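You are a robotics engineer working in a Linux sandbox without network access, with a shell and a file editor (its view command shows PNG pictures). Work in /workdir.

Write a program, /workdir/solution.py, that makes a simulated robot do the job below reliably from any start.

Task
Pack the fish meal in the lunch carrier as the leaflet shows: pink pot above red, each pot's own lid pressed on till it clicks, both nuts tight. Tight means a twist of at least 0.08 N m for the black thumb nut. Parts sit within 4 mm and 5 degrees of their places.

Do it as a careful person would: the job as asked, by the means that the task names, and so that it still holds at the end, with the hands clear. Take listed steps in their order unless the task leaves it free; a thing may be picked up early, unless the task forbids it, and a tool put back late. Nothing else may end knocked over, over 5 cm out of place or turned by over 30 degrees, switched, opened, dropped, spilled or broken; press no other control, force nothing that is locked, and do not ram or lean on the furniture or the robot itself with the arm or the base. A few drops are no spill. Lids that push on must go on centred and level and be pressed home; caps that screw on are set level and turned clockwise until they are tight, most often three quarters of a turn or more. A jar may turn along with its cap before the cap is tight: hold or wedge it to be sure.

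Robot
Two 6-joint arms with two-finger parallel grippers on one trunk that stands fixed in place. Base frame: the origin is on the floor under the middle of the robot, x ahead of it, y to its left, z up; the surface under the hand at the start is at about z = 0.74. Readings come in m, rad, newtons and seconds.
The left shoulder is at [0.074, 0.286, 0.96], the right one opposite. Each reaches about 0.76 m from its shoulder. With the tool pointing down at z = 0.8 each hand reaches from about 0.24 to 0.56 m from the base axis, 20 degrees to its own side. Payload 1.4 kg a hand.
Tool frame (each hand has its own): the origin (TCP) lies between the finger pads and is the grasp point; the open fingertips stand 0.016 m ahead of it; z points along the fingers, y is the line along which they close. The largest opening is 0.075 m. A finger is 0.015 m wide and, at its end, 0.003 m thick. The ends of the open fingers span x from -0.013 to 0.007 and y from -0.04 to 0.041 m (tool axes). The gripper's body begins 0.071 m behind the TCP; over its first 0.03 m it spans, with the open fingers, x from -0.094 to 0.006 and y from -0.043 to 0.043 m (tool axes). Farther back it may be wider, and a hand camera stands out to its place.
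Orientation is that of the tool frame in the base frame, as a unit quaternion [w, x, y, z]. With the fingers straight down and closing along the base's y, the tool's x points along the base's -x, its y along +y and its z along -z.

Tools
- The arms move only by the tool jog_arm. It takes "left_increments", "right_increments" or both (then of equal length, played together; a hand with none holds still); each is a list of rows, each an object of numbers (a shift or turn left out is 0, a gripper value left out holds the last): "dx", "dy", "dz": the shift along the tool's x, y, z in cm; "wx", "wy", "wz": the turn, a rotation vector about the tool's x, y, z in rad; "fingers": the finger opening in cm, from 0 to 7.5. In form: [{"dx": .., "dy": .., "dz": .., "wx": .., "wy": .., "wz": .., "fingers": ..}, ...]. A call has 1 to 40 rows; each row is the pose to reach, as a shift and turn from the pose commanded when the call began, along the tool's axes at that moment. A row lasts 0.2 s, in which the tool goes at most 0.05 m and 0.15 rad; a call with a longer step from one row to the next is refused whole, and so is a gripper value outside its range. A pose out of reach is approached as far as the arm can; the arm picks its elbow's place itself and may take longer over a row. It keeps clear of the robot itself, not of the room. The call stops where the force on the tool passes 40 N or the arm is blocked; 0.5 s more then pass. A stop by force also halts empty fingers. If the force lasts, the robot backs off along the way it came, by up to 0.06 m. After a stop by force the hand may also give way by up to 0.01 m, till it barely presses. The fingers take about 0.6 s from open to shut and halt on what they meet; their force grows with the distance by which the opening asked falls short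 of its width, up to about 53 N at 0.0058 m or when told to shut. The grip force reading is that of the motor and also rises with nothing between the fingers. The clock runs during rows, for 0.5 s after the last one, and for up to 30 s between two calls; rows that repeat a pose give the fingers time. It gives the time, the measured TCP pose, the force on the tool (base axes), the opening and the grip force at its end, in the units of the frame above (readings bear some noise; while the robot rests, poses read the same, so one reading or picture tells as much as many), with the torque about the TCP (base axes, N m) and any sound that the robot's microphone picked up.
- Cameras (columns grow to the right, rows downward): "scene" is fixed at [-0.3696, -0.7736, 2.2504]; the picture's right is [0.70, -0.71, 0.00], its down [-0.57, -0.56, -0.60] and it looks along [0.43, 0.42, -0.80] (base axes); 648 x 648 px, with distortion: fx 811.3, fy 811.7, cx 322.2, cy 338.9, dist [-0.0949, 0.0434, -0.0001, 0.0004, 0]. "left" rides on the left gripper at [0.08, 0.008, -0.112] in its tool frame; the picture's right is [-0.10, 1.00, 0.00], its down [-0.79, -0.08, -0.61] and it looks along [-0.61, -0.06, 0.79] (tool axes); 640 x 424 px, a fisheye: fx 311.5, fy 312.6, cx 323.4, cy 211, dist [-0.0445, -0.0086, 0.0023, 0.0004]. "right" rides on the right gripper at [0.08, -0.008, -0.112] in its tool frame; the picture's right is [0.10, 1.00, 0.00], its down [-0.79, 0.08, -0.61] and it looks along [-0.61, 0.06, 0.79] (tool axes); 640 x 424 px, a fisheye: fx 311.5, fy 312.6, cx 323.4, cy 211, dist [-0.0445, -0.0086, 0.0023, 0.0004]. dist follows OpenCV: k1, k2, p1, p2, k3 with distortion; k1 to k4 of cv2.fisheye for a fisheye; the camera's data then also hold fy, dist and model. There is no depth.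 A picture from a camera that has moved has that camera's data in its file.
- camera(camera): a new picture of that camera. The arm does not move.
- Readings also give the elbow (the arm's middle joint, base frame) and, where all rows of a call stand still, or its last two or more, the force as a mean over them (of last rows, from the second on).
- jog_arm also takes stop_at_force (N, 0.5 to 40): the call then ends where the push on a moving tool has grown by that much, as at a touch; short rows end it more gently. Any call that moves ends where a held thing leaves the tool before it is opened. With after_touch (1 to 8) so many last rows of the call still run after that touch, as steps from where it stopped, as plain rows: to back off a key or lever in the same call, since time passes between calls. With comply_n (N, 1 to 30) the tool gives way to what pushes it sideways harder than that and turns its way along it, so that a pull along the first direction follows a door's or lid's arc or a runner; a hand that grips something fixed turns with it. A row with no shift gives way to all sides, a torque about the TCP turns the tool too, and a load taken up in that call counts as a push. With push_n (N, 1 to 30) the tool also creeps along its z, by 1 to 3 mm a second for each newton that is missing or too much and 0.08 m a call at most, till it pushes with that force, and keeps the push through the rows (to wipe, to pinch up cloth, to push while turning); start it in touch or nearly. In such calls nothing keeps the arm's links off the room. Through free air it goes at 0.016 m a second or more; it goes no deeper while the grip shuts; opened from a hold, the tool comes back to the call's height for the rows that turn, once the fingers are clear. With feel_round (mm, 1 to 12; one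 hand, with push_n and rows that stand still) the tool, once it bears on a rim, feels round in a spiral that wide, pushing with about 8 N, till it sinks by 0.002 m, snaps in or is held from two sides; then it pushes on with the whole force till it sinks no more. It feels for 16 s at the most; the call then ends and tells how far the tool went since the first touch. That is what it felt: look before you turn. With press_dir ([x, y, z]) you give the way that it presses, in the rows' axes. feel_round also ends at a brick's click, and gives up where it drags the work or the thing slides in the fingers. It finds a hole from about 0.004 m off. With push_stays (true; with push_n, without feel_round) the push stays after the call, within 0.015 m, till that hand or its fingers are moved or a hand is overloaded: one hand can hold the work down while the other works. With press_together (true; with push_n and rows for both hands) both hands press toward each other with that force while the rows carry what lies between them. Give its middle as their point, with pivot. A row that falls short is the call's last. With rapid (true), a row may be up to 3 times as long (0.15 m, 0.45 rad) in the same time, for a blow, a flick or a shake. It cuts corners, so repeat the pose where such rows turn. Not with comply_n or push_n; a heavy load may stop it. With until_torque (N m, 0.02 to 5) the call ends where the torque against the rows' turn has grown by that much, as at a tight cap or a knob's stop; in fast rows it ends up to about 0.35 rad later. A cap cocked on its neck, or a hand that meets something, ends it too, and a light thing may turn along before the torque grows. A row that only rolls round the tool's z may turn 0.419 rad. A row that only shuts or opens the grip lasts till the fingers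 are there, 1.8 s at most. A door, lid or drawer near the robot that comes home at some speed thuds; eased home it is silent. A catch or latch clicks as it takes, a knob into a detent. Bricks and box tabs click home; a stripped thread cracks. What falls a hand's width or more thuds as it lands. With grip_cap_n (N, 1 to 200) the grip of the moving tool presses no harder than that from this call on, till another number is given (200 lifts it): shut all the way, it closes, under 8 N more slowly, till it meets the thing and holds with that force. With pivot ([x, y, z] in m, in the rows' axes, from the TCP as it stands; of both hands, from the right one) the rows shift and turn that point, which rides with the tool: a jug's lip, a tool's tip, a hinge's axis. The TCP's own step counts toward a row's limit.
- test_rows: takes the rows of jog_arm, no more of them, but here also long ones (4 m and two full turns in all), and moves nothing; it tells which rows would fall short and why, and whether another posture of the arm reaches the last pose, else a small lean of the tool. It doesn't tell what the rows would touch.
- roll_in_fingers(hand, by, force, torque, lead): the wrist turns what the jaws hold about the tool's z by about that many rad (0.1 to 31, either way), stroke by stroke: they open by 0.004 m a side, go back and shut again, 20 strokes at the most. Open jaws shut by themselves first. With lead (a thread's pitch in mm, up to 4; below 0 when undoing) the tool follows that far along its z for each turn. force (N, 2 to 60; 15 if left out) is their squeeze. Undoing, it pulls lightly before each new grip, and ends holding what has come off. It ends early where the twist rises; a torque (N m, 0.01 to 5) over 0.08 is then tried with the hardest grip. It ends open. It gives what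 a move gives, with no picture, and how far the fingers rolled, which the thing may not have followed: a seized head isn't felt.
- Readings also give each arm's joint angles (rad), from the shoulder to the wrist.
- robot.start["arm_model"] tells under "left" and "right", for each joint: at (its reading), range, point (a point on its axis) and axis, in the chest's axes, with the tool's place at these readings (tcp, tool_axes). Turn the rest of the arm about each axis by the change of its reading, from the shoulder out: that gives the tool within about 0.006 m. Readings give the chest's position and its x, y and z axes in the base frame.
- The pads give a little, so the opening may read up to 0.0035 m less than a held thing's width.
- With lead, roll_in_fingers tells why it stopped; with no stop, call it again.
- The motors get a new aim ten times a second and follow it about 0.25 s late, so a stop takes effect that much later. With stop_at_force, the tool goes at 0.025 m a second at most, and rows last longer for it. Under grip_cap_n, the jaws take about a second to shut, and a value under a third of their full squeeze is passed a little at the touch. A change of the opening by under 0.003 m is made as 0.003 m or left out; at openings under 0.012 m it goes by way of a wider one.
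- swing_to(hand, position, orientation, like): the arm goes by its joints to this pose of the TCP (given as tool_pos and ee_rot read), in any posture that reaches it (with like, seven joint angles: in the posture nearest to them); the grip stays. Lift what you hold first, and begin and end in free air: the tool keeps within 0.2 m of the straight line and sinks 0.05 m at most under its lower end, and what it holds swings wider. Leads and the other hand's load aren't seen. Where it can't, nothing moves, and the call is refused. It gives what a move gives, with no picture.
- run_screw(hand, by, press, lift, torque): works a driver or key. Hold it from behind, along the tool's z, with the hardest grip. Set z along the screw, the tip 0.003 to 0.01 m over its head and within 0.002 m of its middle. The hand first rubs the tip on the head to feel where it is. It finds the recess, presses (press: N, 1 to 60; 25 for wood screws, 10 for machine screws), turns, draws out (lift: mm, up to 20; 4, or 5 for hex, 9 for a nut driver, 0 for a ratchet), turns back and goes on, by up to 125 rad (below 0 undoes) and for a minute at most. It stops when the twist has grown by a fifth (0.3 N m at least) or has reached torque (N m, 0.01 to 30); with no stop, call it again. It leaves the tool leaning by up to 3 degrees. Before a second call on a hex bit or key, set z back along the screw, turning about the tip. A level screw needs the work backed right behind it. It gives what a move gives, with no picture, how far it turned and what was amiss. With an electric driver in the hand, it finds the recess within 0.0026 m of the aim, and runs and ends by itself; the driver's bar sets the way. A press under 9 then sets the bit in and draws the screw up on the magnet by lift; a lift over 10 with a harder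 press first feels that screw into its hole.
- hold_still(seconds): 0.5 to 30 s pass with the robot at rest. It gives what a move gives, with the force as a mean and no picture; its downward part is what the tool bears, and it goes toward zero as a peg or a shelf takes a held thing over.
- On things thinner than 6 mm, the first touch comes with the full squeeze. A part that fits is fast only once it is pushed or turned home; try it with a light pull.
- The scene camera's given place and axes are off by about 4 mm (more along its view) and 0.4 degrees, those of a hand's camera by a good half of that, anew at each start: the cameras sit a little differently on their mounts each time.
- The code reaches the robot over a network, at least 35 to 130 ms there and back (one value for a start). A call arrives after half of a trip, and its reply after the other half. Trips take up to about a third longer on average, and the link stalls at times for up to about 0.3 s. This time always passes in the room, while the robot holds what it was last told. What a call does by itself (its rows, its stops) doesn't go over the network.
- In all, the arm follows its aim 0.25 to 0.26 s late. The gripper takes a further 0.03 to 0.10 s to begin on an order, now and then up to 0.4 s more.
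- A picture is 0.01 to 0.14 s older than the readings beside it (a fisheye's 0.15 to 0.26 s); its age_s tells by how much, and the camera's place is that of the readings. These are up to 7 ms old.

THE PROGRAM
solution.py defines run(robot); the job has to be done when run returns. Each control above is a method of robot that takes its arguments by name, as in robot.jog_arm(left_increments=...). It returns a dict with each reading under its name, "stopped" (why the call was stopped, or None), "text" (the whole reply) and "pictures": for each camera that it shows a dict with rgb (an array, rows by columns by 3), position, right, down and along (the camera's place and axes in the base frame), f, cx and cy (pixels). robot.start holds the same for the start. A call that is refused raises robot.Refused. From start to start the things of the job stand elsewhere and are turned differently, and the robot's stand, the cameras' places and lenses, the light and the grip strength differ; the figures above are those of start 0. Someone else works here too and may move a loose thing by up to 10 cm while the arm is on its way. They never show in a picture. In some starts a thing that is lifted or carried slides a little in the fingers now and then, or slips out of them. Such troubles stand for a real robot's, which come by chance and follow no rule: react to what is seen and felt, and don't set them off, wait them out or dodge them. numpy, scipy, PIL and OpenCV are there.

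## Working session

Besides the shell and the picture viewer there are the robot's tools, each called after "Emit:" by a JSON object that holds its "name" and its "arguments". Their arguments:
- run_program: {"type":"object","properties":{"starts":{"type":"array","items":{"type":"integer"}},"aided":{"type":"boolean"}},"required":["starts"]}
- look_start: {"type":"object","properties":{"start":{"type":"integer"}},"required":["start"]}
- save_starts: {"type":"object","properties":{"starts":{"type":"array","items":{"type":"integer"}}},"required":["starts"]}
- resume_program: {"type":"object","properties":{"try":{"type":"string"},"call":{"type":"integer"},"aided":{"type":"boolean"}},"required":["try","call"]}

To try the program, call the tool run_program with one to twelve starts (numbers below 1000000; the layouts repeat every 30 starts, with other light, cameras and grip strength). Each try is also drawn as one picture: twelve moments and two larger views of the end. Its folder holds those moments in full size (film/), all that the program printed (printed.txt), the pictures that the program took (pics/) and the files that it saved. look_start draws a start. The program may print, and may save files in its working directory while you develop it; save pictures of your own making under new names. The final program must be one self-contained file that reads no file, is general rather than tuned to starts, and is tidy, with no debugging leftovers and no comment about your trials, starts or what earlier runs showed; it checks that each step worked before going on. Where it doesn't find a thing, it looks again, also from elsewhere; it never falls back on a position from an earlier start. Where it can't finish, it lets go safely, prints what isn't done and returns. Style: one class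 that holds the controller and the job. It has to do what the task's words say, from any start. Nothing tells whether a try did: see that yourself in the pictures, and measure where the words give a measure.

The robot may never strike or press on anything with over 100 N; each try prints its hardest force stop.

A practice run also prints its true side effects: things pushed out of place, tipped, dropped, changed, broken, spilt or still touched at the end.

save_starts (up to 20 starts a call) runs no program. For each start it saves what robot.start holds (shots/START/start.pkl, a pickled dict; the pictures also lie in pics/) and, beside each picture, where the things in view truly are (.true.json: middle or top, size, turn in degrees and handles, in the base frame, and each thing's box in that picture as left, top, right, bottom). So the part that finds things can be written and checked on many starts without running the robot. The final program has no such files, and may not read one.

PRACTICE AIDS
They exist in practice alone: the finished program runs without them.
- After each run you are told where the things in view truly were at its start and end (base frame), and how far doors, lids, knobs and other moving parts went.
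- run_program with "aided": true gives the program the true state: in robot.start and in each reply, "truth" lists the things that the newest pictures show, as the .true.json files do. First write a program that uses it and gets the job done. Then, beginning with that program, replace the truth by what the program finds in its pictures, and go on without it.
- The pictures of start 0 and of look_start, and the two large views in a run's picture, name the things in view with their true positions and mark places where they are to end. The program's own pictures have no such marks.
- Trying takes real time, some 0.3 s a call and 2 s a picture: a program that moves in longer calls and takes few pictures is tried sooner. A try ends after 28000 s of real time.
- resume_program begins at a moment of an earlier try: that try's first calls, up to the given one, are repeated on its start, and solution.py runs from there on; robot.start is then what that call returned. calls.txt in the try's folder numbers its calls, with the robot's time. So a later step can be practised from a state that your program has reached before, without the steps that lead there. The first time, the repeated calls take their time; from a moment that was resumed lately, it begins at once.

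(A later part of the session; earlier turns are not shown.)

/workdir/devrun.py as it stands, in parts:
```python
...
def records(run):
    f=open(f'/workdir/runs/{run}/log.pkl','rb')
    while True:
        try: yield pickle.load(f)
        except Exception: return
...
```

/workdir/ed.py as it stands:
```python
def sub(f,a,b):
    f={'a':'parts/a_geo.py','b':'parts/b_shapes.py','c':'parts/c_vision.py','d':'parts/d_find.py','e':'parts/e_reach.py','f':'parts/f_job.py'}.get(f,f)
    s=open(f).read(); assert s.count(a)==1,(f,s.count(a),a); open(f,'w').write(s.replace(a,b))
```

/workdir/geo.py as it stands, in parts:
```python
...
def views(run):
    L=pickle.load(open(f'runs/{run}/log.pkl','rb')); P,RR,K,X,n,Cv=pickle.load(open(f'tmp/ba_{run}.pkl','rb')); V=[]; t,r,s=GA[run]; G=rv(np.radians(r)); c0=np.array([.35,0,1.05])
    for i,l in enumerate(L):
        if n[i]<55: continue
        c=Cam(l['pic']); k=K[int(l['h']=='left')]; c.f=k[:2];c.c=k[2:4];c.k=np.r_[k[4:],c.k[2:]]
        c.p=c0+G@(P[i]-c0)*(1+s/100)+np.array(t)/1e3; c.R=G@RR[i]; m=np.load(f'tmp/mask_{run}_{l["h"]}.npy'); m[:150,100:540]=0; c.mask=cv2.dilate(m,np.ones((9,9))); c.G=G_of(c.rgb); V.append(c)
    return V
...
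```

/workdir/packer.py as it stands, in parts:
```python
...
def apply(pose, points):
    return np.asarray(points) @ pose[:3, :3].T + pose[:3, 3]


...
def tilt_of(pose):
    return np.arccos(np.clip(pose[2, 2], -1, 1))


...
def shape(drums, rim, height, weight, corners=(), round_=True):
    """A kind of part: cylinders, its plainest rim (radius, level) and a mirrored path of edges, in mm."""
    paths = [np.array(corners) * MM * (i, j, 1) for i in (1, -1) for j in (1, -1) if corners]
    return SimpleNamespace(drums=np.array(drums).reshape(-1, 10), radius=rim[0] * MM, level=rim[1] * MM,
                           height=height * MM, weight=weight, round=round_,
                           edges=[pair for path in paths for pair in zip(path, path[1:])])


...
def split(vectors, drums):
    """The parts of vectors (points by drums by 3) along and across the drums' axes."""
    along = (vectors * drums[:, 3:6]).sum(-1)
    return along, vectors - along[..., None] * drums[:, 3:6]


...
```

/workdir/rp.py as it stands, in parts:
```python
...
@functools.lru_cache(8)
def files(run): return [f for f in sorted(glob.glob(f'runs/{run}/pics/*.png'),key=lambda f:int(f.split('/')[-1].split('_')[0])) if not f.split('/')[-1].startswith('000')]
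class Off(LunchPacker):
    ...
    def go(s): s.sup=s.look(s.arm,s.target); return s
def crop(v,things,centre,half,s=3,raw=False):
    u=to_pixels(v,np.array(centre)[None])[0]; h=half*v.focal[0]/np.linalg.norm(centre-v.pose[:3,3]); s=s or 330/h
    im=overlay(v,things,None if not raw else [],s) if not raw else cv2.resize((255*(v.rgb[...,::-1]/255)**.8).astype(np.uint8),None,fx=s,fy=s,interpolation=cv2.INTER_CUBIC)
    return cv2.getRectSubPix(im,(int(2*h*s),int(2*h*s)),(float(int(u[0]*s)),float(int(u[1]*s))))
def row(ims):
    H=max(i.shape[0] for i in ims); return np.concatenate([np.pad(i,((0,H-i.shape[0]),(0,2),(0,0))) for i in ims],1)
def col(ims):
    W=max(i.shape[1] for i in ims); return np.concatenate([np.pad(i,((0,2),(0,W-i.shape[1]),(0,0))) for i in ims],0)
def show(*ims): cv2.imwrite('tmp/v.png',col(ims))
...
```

```bash
cd /workdir; cut -c1-230 runs/020_start12/live.txt
```

```text
[385 404s] STEP 7 fit_part lid red real 0
[386 404s]  plan red lid right [ 353. -240.]  cost 3.0 pitch 9 hd 10 -> 40
[389 410s]   look r #1 red lid sup 0.67 moved [-0.7 -0.4  1.2] 0.1 z 745.6 tilt 0.8 || T [-15.   -4.5   1.6] tilt 0 (2s)
[390 412s]   home 1 calls [-0.4  0.3  2.1] [-0.2 -0.3  0.1] trim [0. 0. 0. 0. 0. 0.]
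[391 412s]   look r #2 red lid sup 0.69 moved [-0.  -0.6 -0.5] -0.0 z 745.2 tilt 0.3 || T [-15.   -5.    1.2] tilt 0 (2s)
[394 414s]   steer 3 calls True [0.3 0.3 1.5] [-0.1 -0.1  0.1] F [ 2.3  0.7 -1.4]
[395 415s]   home 1 calls [ 0.2 -0.2  1.3] [-0.  -0.1  0. ] trim [-3.3  1.  -1.6  1.2 -4.7 -0.1]
[396 415s]   look r #3 red lid sup 0.68 moved [-0.3  0.3  0.2] 0.0 z 745.4 tilt 0.2 || T [-15.3  -4.8   1.4] tilt 0 (2s)
[397 417s]   grip 52.5 force 14.3
[399 418s]   look r #4 - sup 0.65 | held 0.65 [-1.1 -0.3 -0. ] [-0.  -0.3  0.1] tilt 0.3 (2s)
[402 423s]   look r #5 red pot sup 0.35 moved [ 0.7  0.2 -0.8] 0.5 z 799.7 tilt 0.3 | held 0.42 [-0.1  0.   0.2] [ 0.3  0.  -0.1] tilt 0.2 miss [-1.4 -0.9 39. ] side 1.7 || T [-13.4  -1.    1.7] tilt 0 rel [ 0.6 -0.1  1. ] htilt 0
[404 425s]   home 2 calls [0.6 0.7 1.3] [ 0.3 -0.1 -0.3] trim [-3.3  6.7 -0.2 -3.1 -4.3 -3.4]
[406 425s]   look r #7 red pot sup 0.38 moved [-0.3 -2.  -0.2] -0.3 z 800.0 tilt 0.3 | held 0.42 [-0.2 -0.   0.4] [-0.6  0.1  0.1] tilt 0.8 miss [ 0.5  1.3 18.7] side 1.4 || T [-13.   -1.4   2. ] tilt 0 rel [0.5 0.2 0.7] htilt 0 (
[407 427s]   home 1 calls [-0.  -0.2  1.5] [ 0.4  0.  -0. ] trim [-3.3  6.7 -0.2 -3.1 -4.3 -3.4]
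[409 427s]   look r #9 red pot sup 0.38 moved [-0.8 -1.4  0.3] -0.6 z 800.2 tilt 0.2 | held 0.43 [-0.1 -0.   0.1] [-0.1  0.1  0. ] tilt 0.4 miss [ 0.3 -0.1 14.2] side 0.4 || T [-13.2  -1.3   2.2] tilt 0 rel [ 0.4 -0.2  0.2] htilt 
[411 429s]   home 2 calls [0.3 0.1 0.8] [ 0.2 -0.  -0.1] trim [-1.3  8.3 -1.  -1.9  0.4  1.8]
[413 429s]   look r #11 red pot sup 0.37 moved [-0.6 -0.7 -0.2] -0.0 z 800.0 tilt 0.4 | held 0.44 [ 0. -0.  0.] [ 0.   0.1 -0. ] tilt 0.2 miss [ 0.5 -0.2 11. ] side 0.6 || T [-13.5  -0.9   2. ] tilt 0 rel [ 0.5 -0.3  0. ] htilt 1 
[419 435s]   steer 6 calls True [0.2 0.4 1.9] [-0.   0.2 -0.1] F [ 0.4 -0.1  2.6]
[422 437s]   steer 3 calls True [ 0.9 -0.3  9. ] [ 0.2 -0.4 -0.2] F [-1.6 -1.2  4.2]
[424 437s]   look r #13 red pot sup 0.38 moved [ 0.8 -1.8  0.2] -0.1 z 799.2 tilt 0.6 | held 0.35 [ 0.1 -0.1 -0.7] [ 0.3  1.6 -0.1] tilt 1.2 miss [-0.5  0.2  1.3] side 0.5 || T [-12.1  -1.5   1.2] tilt 0 rel [-0.4 -0.9  1.3] htilt
[430 443s]   steer 4 calls True [ 0.6  0.2 -6.8] [ 0.   0.  -0.1] F [-1.2 -1.5 -1.6]
[432 443s]   look r #15 red lid sup 0.52 moved [-0.2  0.2  0.2] -0.8 z 827.7 tilt 0.4 || T [-12.5  -1.9   3.7] tilt 0 (5s)
[432 443s] STEP 8 press_lid red lid real 102
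[434 446s]   grip 0.0 force 41.8
[436 446s]   look r #17 red lid sup 0.40 moved [ 0.  -2.1 -0.2] 0.2 z 826.7 tilt 0.5 || T [-12.5  -2.1   2.7] tilt 0 (5s)
[443 452s]   home 7 calls [-0.5 -0.3 -1.8] [-0.2  0.1 -0.3] trim [-1.7 -4.6 -2.9  3.  -0.1  0. ]
[447 455s]   steer 4 calls True [0.5 0.3 4.7] [ 0.2 -0.3 -0.1] F [-1.4 -1.1  0. ]
[454 462s]  * jog_arm None ['heard: snap']
[455 463s] STEP 9 fit_part lid yellow real 141
[456 463s]  plan yellow lid right [ 352. -374.]  cost 2.6 pitch 21 hd -60 -> 41
[459 472s]   look r #19 yellow lid sup 0.68 moved [-0.7 -2.   1.4] -0.0 z 745.4 tilt 0.5 || T [-15.9  -6.7   1.4] tilt 0 (2s)
[461 474s]   home 2 calls [-0.4  0.1 -0. ] [-0.2  0.1  0.1] trim [ 1.4  5.   2.  -4.8  3.5 -1.6]
[462 474s]   look r #20 yellow lid sup 0.70 moved [-0.2  1.2  0.2] 0.1 z 745.7 tilt 0.7 || T [-16.1  -5.5   1.7] tilt 0 (2s)
[465 476s]   steer 3 calls True [-1.1  0.4  0.3] [-0.2  0.1  0. ] F [-1.7  0.   1.3]
[468 478s]   home 3 calls [ 0.3  0.9 -0.5] [0.3 0.  0.1] trim [ 0.8  4.3  0.5 -7.1 -2.3 -1.8]
[469 478s]   look r #21 yellow lid sup 0.66 moved [0.7 0.6 0.2] -0.0 z 745.8 tilt 0.7 || T [-15.4  -4.9   1.8] tilt 0 (3s)
[470 480s]   grip 53.1 force 14.2
[472 482s]   look r #22 - sup 0.64 | held 0.64 [-0.6 -0.9 -0. ] [-0.4  0.3 -0.1] tilt 0.4 (2s)
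[475 488s]   look r #23 yellow pot sup 0.41 moved [ 0.8 -1.  -0.4] -0.1 z 799.6 tilt 0.6 | held 0.50 [-0.3 -0.2 -0. ] [ 0.5 -0.5 -0.2] tilt 1.2 miss [ 2.4  2.4 37.7] side 3.4 || T [-12.1  -2.3   1.6] tilt 0 rel [ 0.4 -0.7  1.7] ht
[479 492s]   home 4 calls [-1.  -0.8 -0.9] [-0.2  0.2  0.1] trim [-0.8  2.5  9.3  1.6  0.8 -2. ]
[481 492s]   look r #25 yellow pot sup 0.40 moved [ 0.1 -1.9  0.7] -0.3 z 800.5 tilt 0.4 | held 0.53 [-0.5  0.2  0.3] [-0.4 -8.5  0.1] tilt 8.3 miss [-0.5  0.1 16. ] side 0.5 || T [-12.3  -2.9   2.5] tilt 0 rel [ 0.1 -0.4  0.9] ht
[484 496s]   home 3 calls [ 0.1  0.1 -1.1] [ 0.   0.1 -0. ] trim [-3.3  3.1  3.8 -2.6 -3.3 -1.2]
[486 496s]   look r #27 yellow pot sup 0.41 moved [ 0.3 -0.8  1.3] -0.2 z 801.6 tilt 0.2 | held 0.37 [-3.6  0.3  1.4] [ 0.3  6.6 -0.1] tilt 6.6 miss [ 3.   2.7 10.1] side 4.0 || T [-12.4  -2.8   3.6] tilt 0 rel [ 3.4  3.  -0.9] ht
[489 499s]   home 3 calls [-0.2 -0.6 -0.9] [-0.3  0.2  0. ] trim [-0.  -1.1 -7.3 13.1  2.2 -0.2]
[491 499s]   look r #29 yellow pot sup 0.39 moved [-0.9 -0.4  0.3] 0.0 z 801.5 tilt 0.2 | held 0.44 [-1.9  0.   2.8] [ 0.1 -1.4 -0. ] tilt 1.1 miss [2.6 0.4 7.1] side 2.7 || T [-13.3  -1.1   3.5] tilt 0 rel [ 5.6  4.3 -1.9] htilt 
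[498 505s]   home 7 calls [-1.   0.4 -1. ] [-0.  -0.2  0.2] trim [ 1.2  3.1 -0.5 -1.4  0.1 -1.7]
[500 505s]   look r #31 yellow pot sup 0.40 moved [-0.6 -0.8 -0.5] 0.3 z 800.9 tilt 0.3 | held 0.44 [-0.3  0.   0.5] [-0.  -0.4  0. ] tilt 0.5 miss [0.1 0.3 9.1] side 0.4 || T [-14.   -0.7   2.9] tilt 0 rel [ 6.1  4.2 -2.9] htilt 
[506 511s]   steer 6 calls True [0.8 0.7 5.3] [ 0.  -0.1 -0. ] F [-0.7 -0.4  0.9]
[509 513s]   steer 3 calls False [ 2.5  2.  12.7] [ 0.6 -0.6 -0.1] F [-0.1  1.3  7.3]
[511 513s]   look r #33 yellow pot sup 0.40 moved [ 1.2 -1.7 -0.8] -0.4 z 800.2 tilt 0.4 | held 0.58 [ 6.1 -0.4 -4.6] [-0.3  3.2  0.1] tilt 2.4 miss [-3.9 -2.9  7.2] side 4.9 || T [-12.6  -2.6   1.2] tilt 3 rel [0.4 1.1 1.2] htilt
[514 516s]   steer 3 calls True [-3.  -3.  -4.2] [-0.5  1.   0. ] F [-0.5 -1.2 -1. ]
[516 516s]   look r #35 yellow pot sup 0.42 moved [ 0.7 -1.1  1.3] 0.2 z 801.5 tilt 0.4 | held 0.57 [ 0.2 -0.1 -0.3] [ 0.   0.3 -0. ] tilt 1.4 miss [-3.5 -3.5 14.6] side 4.9 || T [-12.5  -1.4   3.5] tilt 0 rel [-0.4 -0.5 -0.4] hti
[519 520s]   home 3 calls [ 0.2 -0.6 -1.6] [ 0.   0.1 -0.2] trim [-1.  -2.7 -4.1  0.3 -0.6 -3.8]
[521 520s]   look r #37 yellow pot sup 0.42 moved [ 0.7 -1.4  0. ] -0.2 z 801.3 tilt 0.4 | held 0.51 [ 0.1  0.1 -0.1] [-0.3  0.2  0.1] tilt 0.5 miss [-0.5 -0.4 16.7] side 0.6 || T [-11.9  -1.7   3.3] tilt 0 rel [-0.4 -0.5  0.7] ht
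[523 522s]   home 2 calls [-0.4 -0.6 -0. ] [-0.1 -0.   0.1] trim [-0.8 -1.3 -0.2 -1.9  1.  -3.2]
[525 522s]   look r #39 yellow pot sup 0.41 moved [-0.9 -1.1 -1.2] -0.4 z 800.1 tilt 0.2 | held 0.51 [-0.  -0.1 -0. ] [ 0.2 -0.1 -0.1] tilt 0.3 miss [ 1.  -0.7 14.2] side 1.2 || T [-13.3  -1.8   2.1] tilt 0 rel [-0.   0.3  0.2] ht
[527 525s]   home 2 calls [ 0.  -0.2  1. ] [ 0.  -0.1 -0.1] trim [ 1.8  2.6  1.  -2.2  1.4  1.2]
[529 525s]   look r #41 yellow pot sup 0.42 moved [ 1.1 -0.3  0.9] 0.1 z 801.1 tilt 0.5 | held 0.58 [ 0.1 -0.  -0.3] [ 0.1 -0.1 -0. ] tilt 0.2 miss [-0.6 -0.6 10.2] side 0.8 || T [-12.8  -1.4   3.1] tilt 0 rel [-0.5 -0.7  0.2] hti
[535 530s]   steer 6 calls True [0.8 0.1 2.2] [0.  0.  0.1] F [1.9 1.9 0. ]
[538 532s]   steer 3 calls True [0.3 1.  8.7] [ 0.2 -0.1  0.2] F [ 0.2 -0.9  6.7]
[540 532s]   look r #43 yellow pot sup 0.42 moved [ 0.2 -0.6 -0.7] -0.2 z 799.9 tilt 0.3 | held 0.50 [ 0.2 -0.  -0. ] [ 0.   0.3 -0. ] tilt 0.0 miss [0.4 0.5 0.9] side 0.6 || T [-12.9  -2.    1.9] tilt 0 rel [0.4 0.4 0.9] htilt 1 
[546 538s]   steer 4 calls True [-1.1 -0.2 -5.6] [-0.  -0.   0.1] F [ 0.2  0.  -0.9]
[548 538s]   look r #45 yellow lid sup 0.56 moved [-0.7  0.5  0.2] -0.1 z 828.2 tilt 0.6 || T [-13.2  -1.2   4.2] tilt 0 (4s)
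[548 538s] STEP 10 press_lid yellow lid real 351
[550 541s]   grip 0.0 force 43.3
[552 541s]   look r #47 yellow lid sup 0.42 moved [ 1.3 -0.5  0.6] 0.0 z 827.5 tilt 0.5 || T [-12.9  -1.2   3.5] tilt 0 (4s)
[554 544s]   home 2 calls [ 0.3 -0.  -0.9] [ 0.2 -0.1  0.1] trim [ 0.4  7.3  1.1 -4.   0.8 -1.7]
[558 547s]   steer 4 calls True [ 0.5 -0.4  4.6] [-0.   0.1 -0.1] F [-1.4  0.1  2.2]
[564 552s]  * jog_arm None ['heard: snap']
[565 554s] STEP 11 fit_part cup tier real 372
[565 554s] HALT
[565 554s] real 372 cpu 21 mem 165
```

```bash
cd /workdir; cat > t29.py <<'E'
from rp import *
import sys
run=sys.argv[1]; R=[]
half=float(sys.argv[2])
for k in map(int,sys.argv[3:]):
    o=Off(run,k).go(); c=(o.arm.held or o.target); T=o.stack+[t for t in (o.arm.held,o.target) if t and t not in o.stack]; m=apply(c.pose,[0,0,c.shape.height/2])
    R.append(row([cv2.resize(crop(v,T,m,half,0,raw),(420,420),interpolation=cv2.INTER_AREA) for v in o.views for raw in(True,False)])); print(k,o.sup,tilt_of(c.pose)/DEG)
show(*R)
E
python3 t29.py 020_start12 .055 23 25 27
```

```text
23 0.05850936924115524 0.1770680030877732
25 0.07889245284073944 2.9115903127515037
27 0.06735172514059282 8.742748656693832
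```

View /workdir/tmp/v.png

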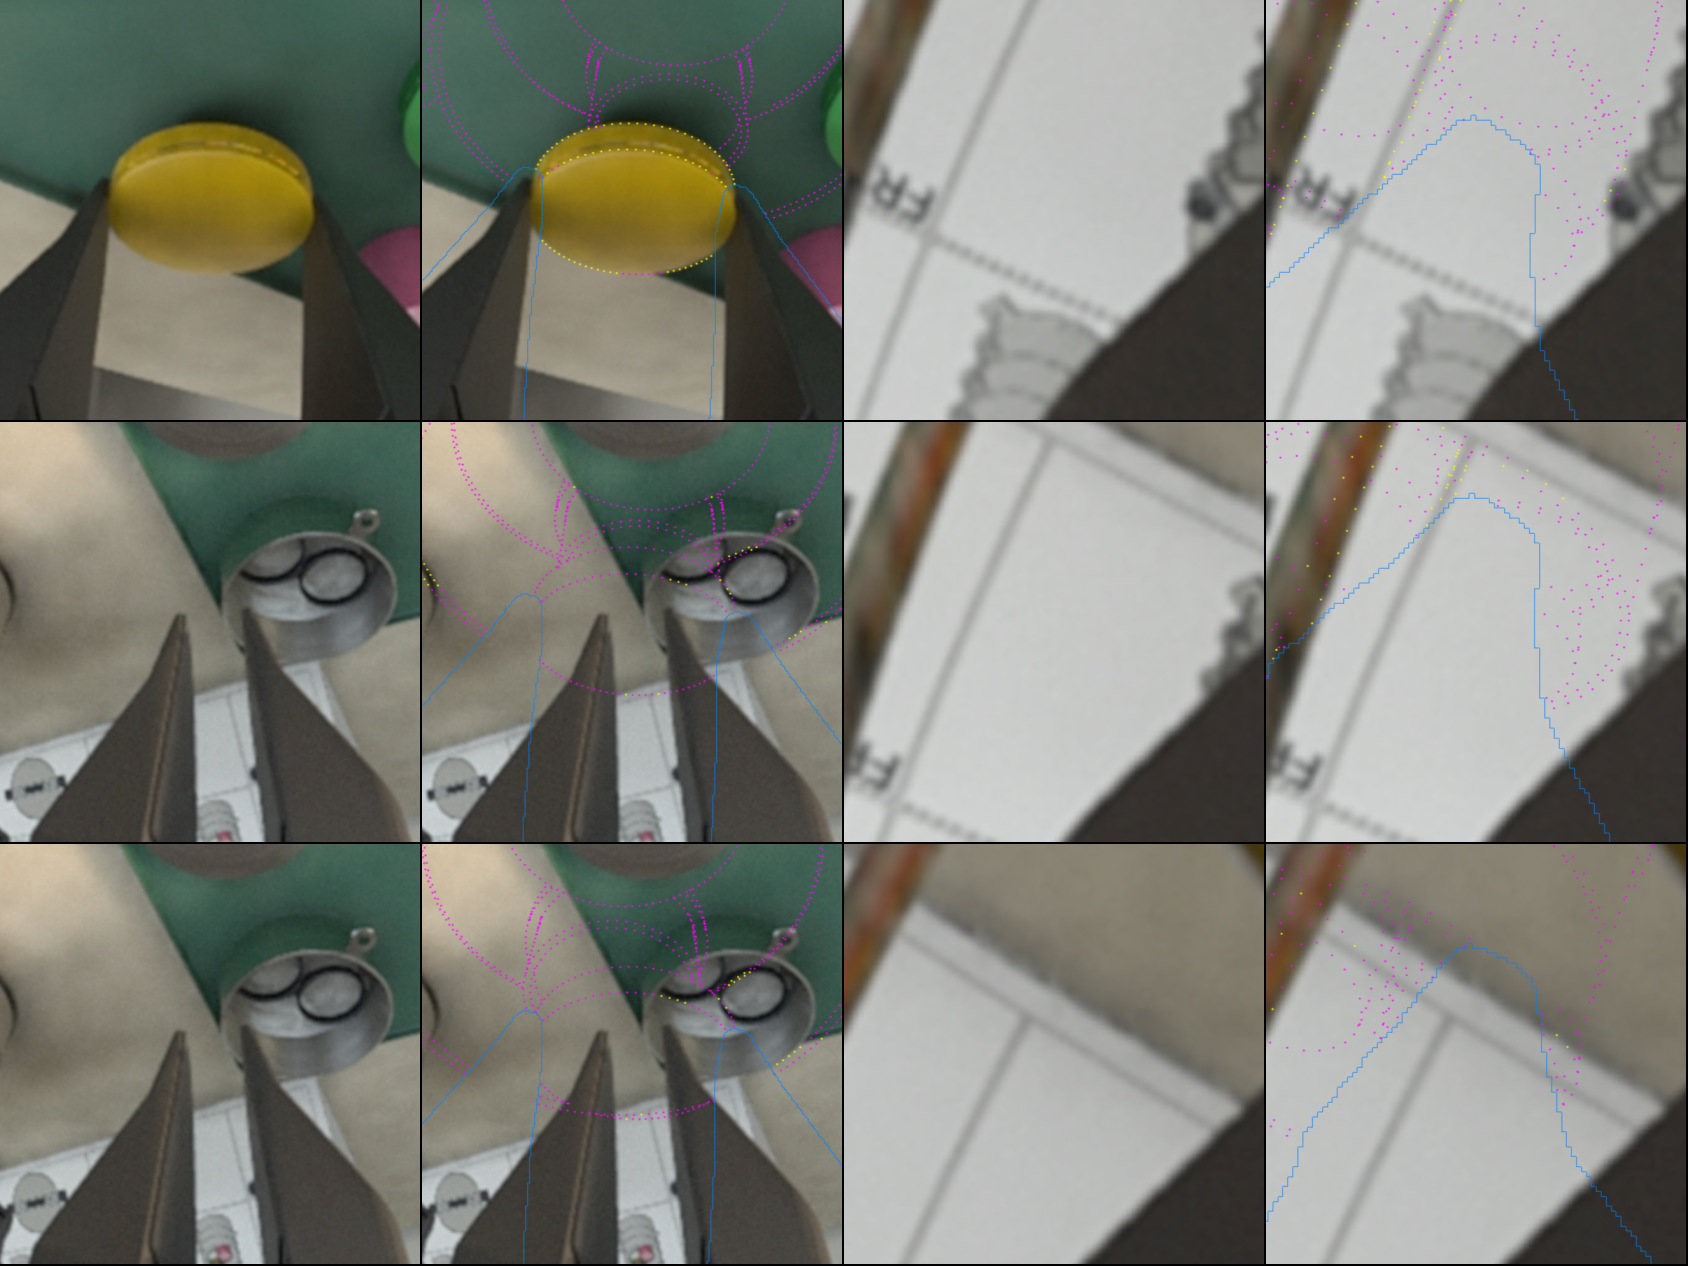

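```bash
cd /workdir; ls runs/020_start12/ runs/020_start12/pics | grep -v json | tr '\n' ' '; head -3 runs/020_start12/calls.txt;  tail -2 runs/020_start12/calls.txt
```

```text
runs/020_start12/: calls.txt film film.png live.txt log.pkl packer_used.py pics printed.txt solution.py  runs/020_start12/pics: 420_left.png 425_right.png 427_right.png 432_right.png 435_right.png 437_right.png 438_left.png 441_right.png 442_left.png 444_right.png 445_left.png 448_right.png 449_left.png 460_right.png 461_left.png 468_right.png 469_left.png 472_right.png 473_left.png 497_right.png 500_right.png 508_right.png 511_right.png 513_right.png 514_left.png 519_right.png 520_left.png 524_right.png 525_left.png 529_right.png 530_left.png 539_right.png 540_left.png 550_right.png 551_left.png 555_right.png 556_left.png 560_right.png 561_left.png 564_right.png 565_left.png 568_right.png 569_left.png 580_right.png 581_left.png 588_right.png 589_left.png 592_right.png 593_left.png 1 0.8 s swing_to
2 1.5 s swing_to
3 3.9 s jog_arm
564 552.3 s jog_arm
565 554.1 s jog_arm
```

```bash
cd /workdir; python3 - <<'E'
from ed import *
sub('rp.py',"""if not f.split('/')[-1].startswith('000')]""","""][-sum(r['kind']=='call' and r['control']=='camera' for r in records(run)):]""")
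E
python3 t29.py 020_start12 .055 23 25 27
```

```text
23 0.4131001803166319 1.18437881704013
25 0.4035855478542811 8.274350728294358
27 0.4144983385338039 6.5847434748499145
```

View /workdir/tmp/v.png

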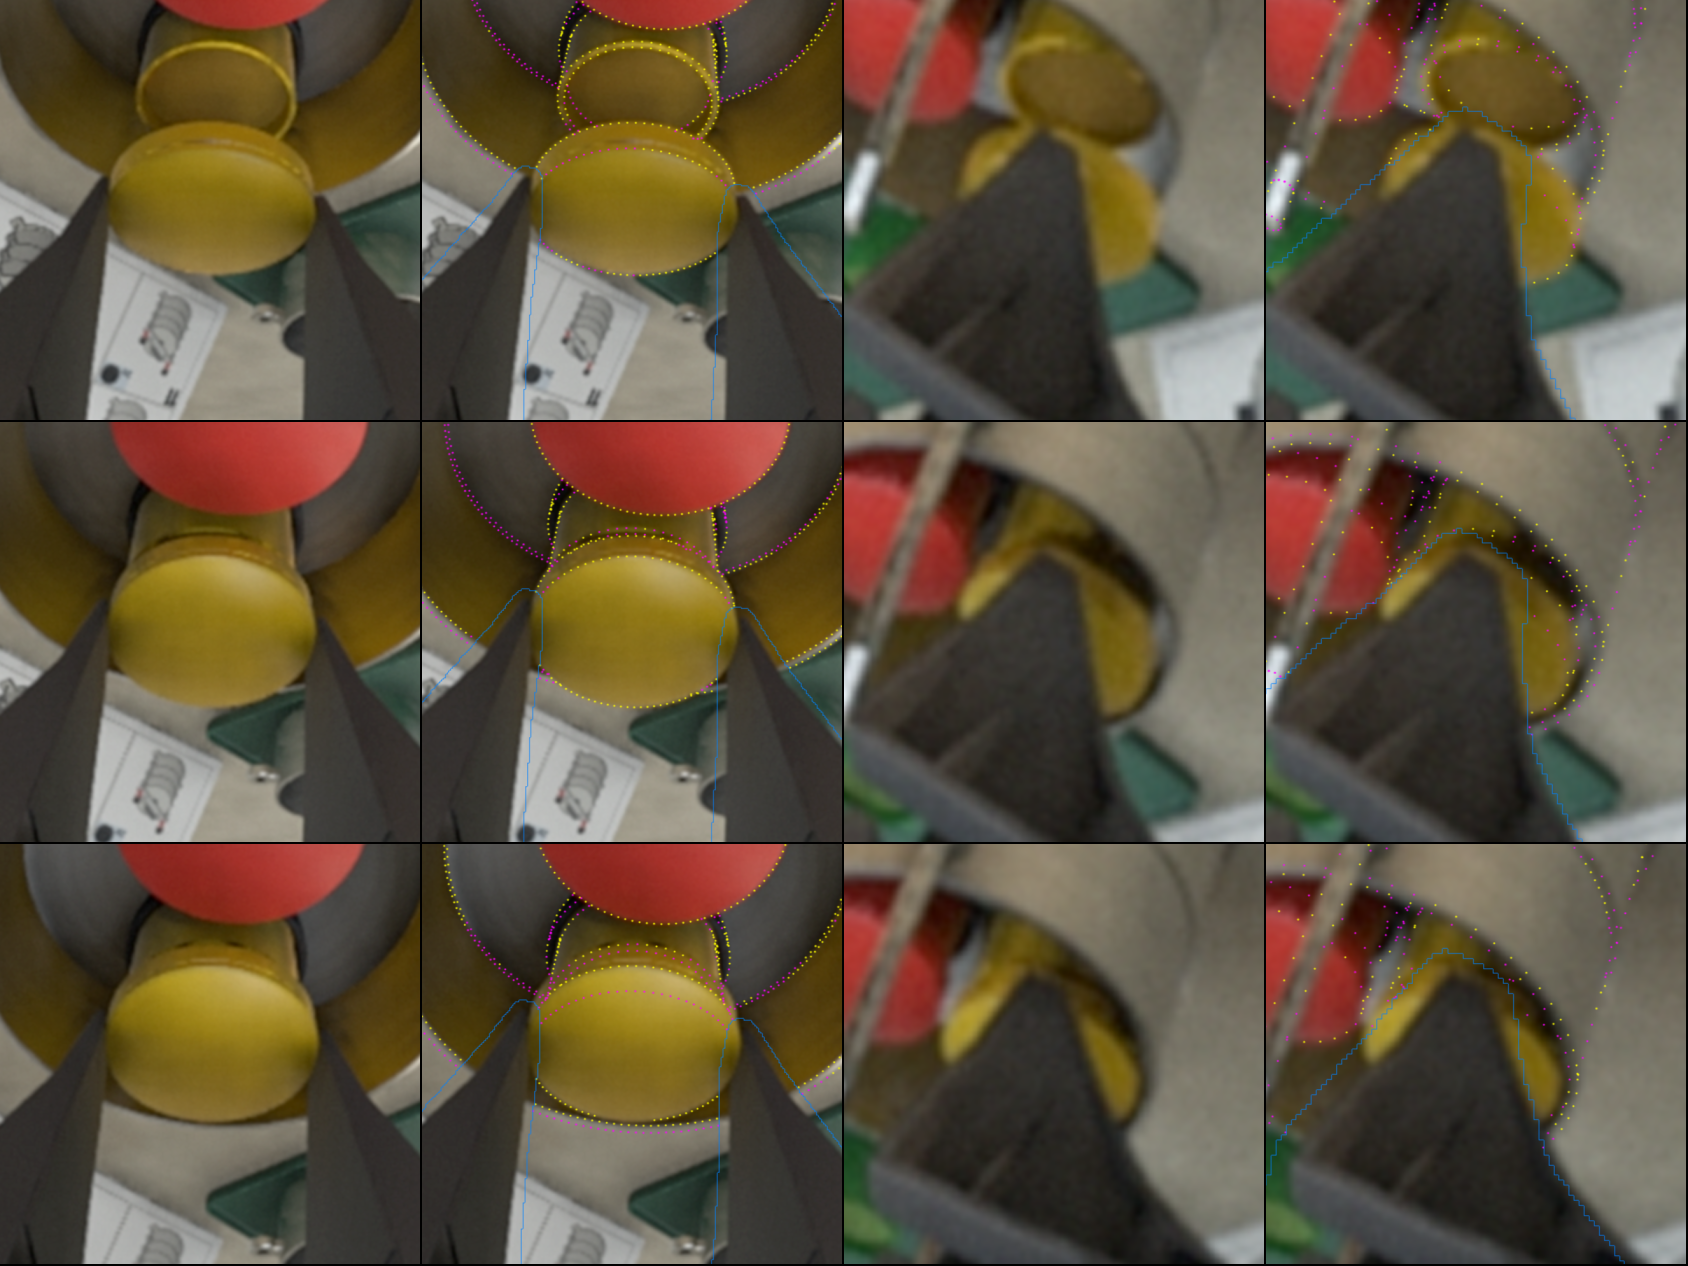

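```bash
cd /workdir; cat > t30.py <<'E'
from rp import *
import sys
run=sys.argv[1]; R=[]
half=float(sys.argv[2])
for k in map(int,sys.argv[3:]):
    o=Off(run,k).go(); c=(o.arm.held or o.target); T=[c]; m=apply(c.pose,[0,0,c.shape.height/2]); v=o.views[0]
    R.append(col([cv2.resize(crop(v,T,m,half,0,raw),(560,560),interpolation=cv2.INTER_AREA) for raw in(True,False)])); print(k,o.sup,tilt_of(c.pose)/DEG)
show(row(R))
E
python3 t30.py 020_start12 .034 3 21 15
```

```text
3 0.6835576699146702 0.17932004810772745
21 0.6550577214452097 0.666431695809549
15 0.5197036250633676 0.3790321016487922
```

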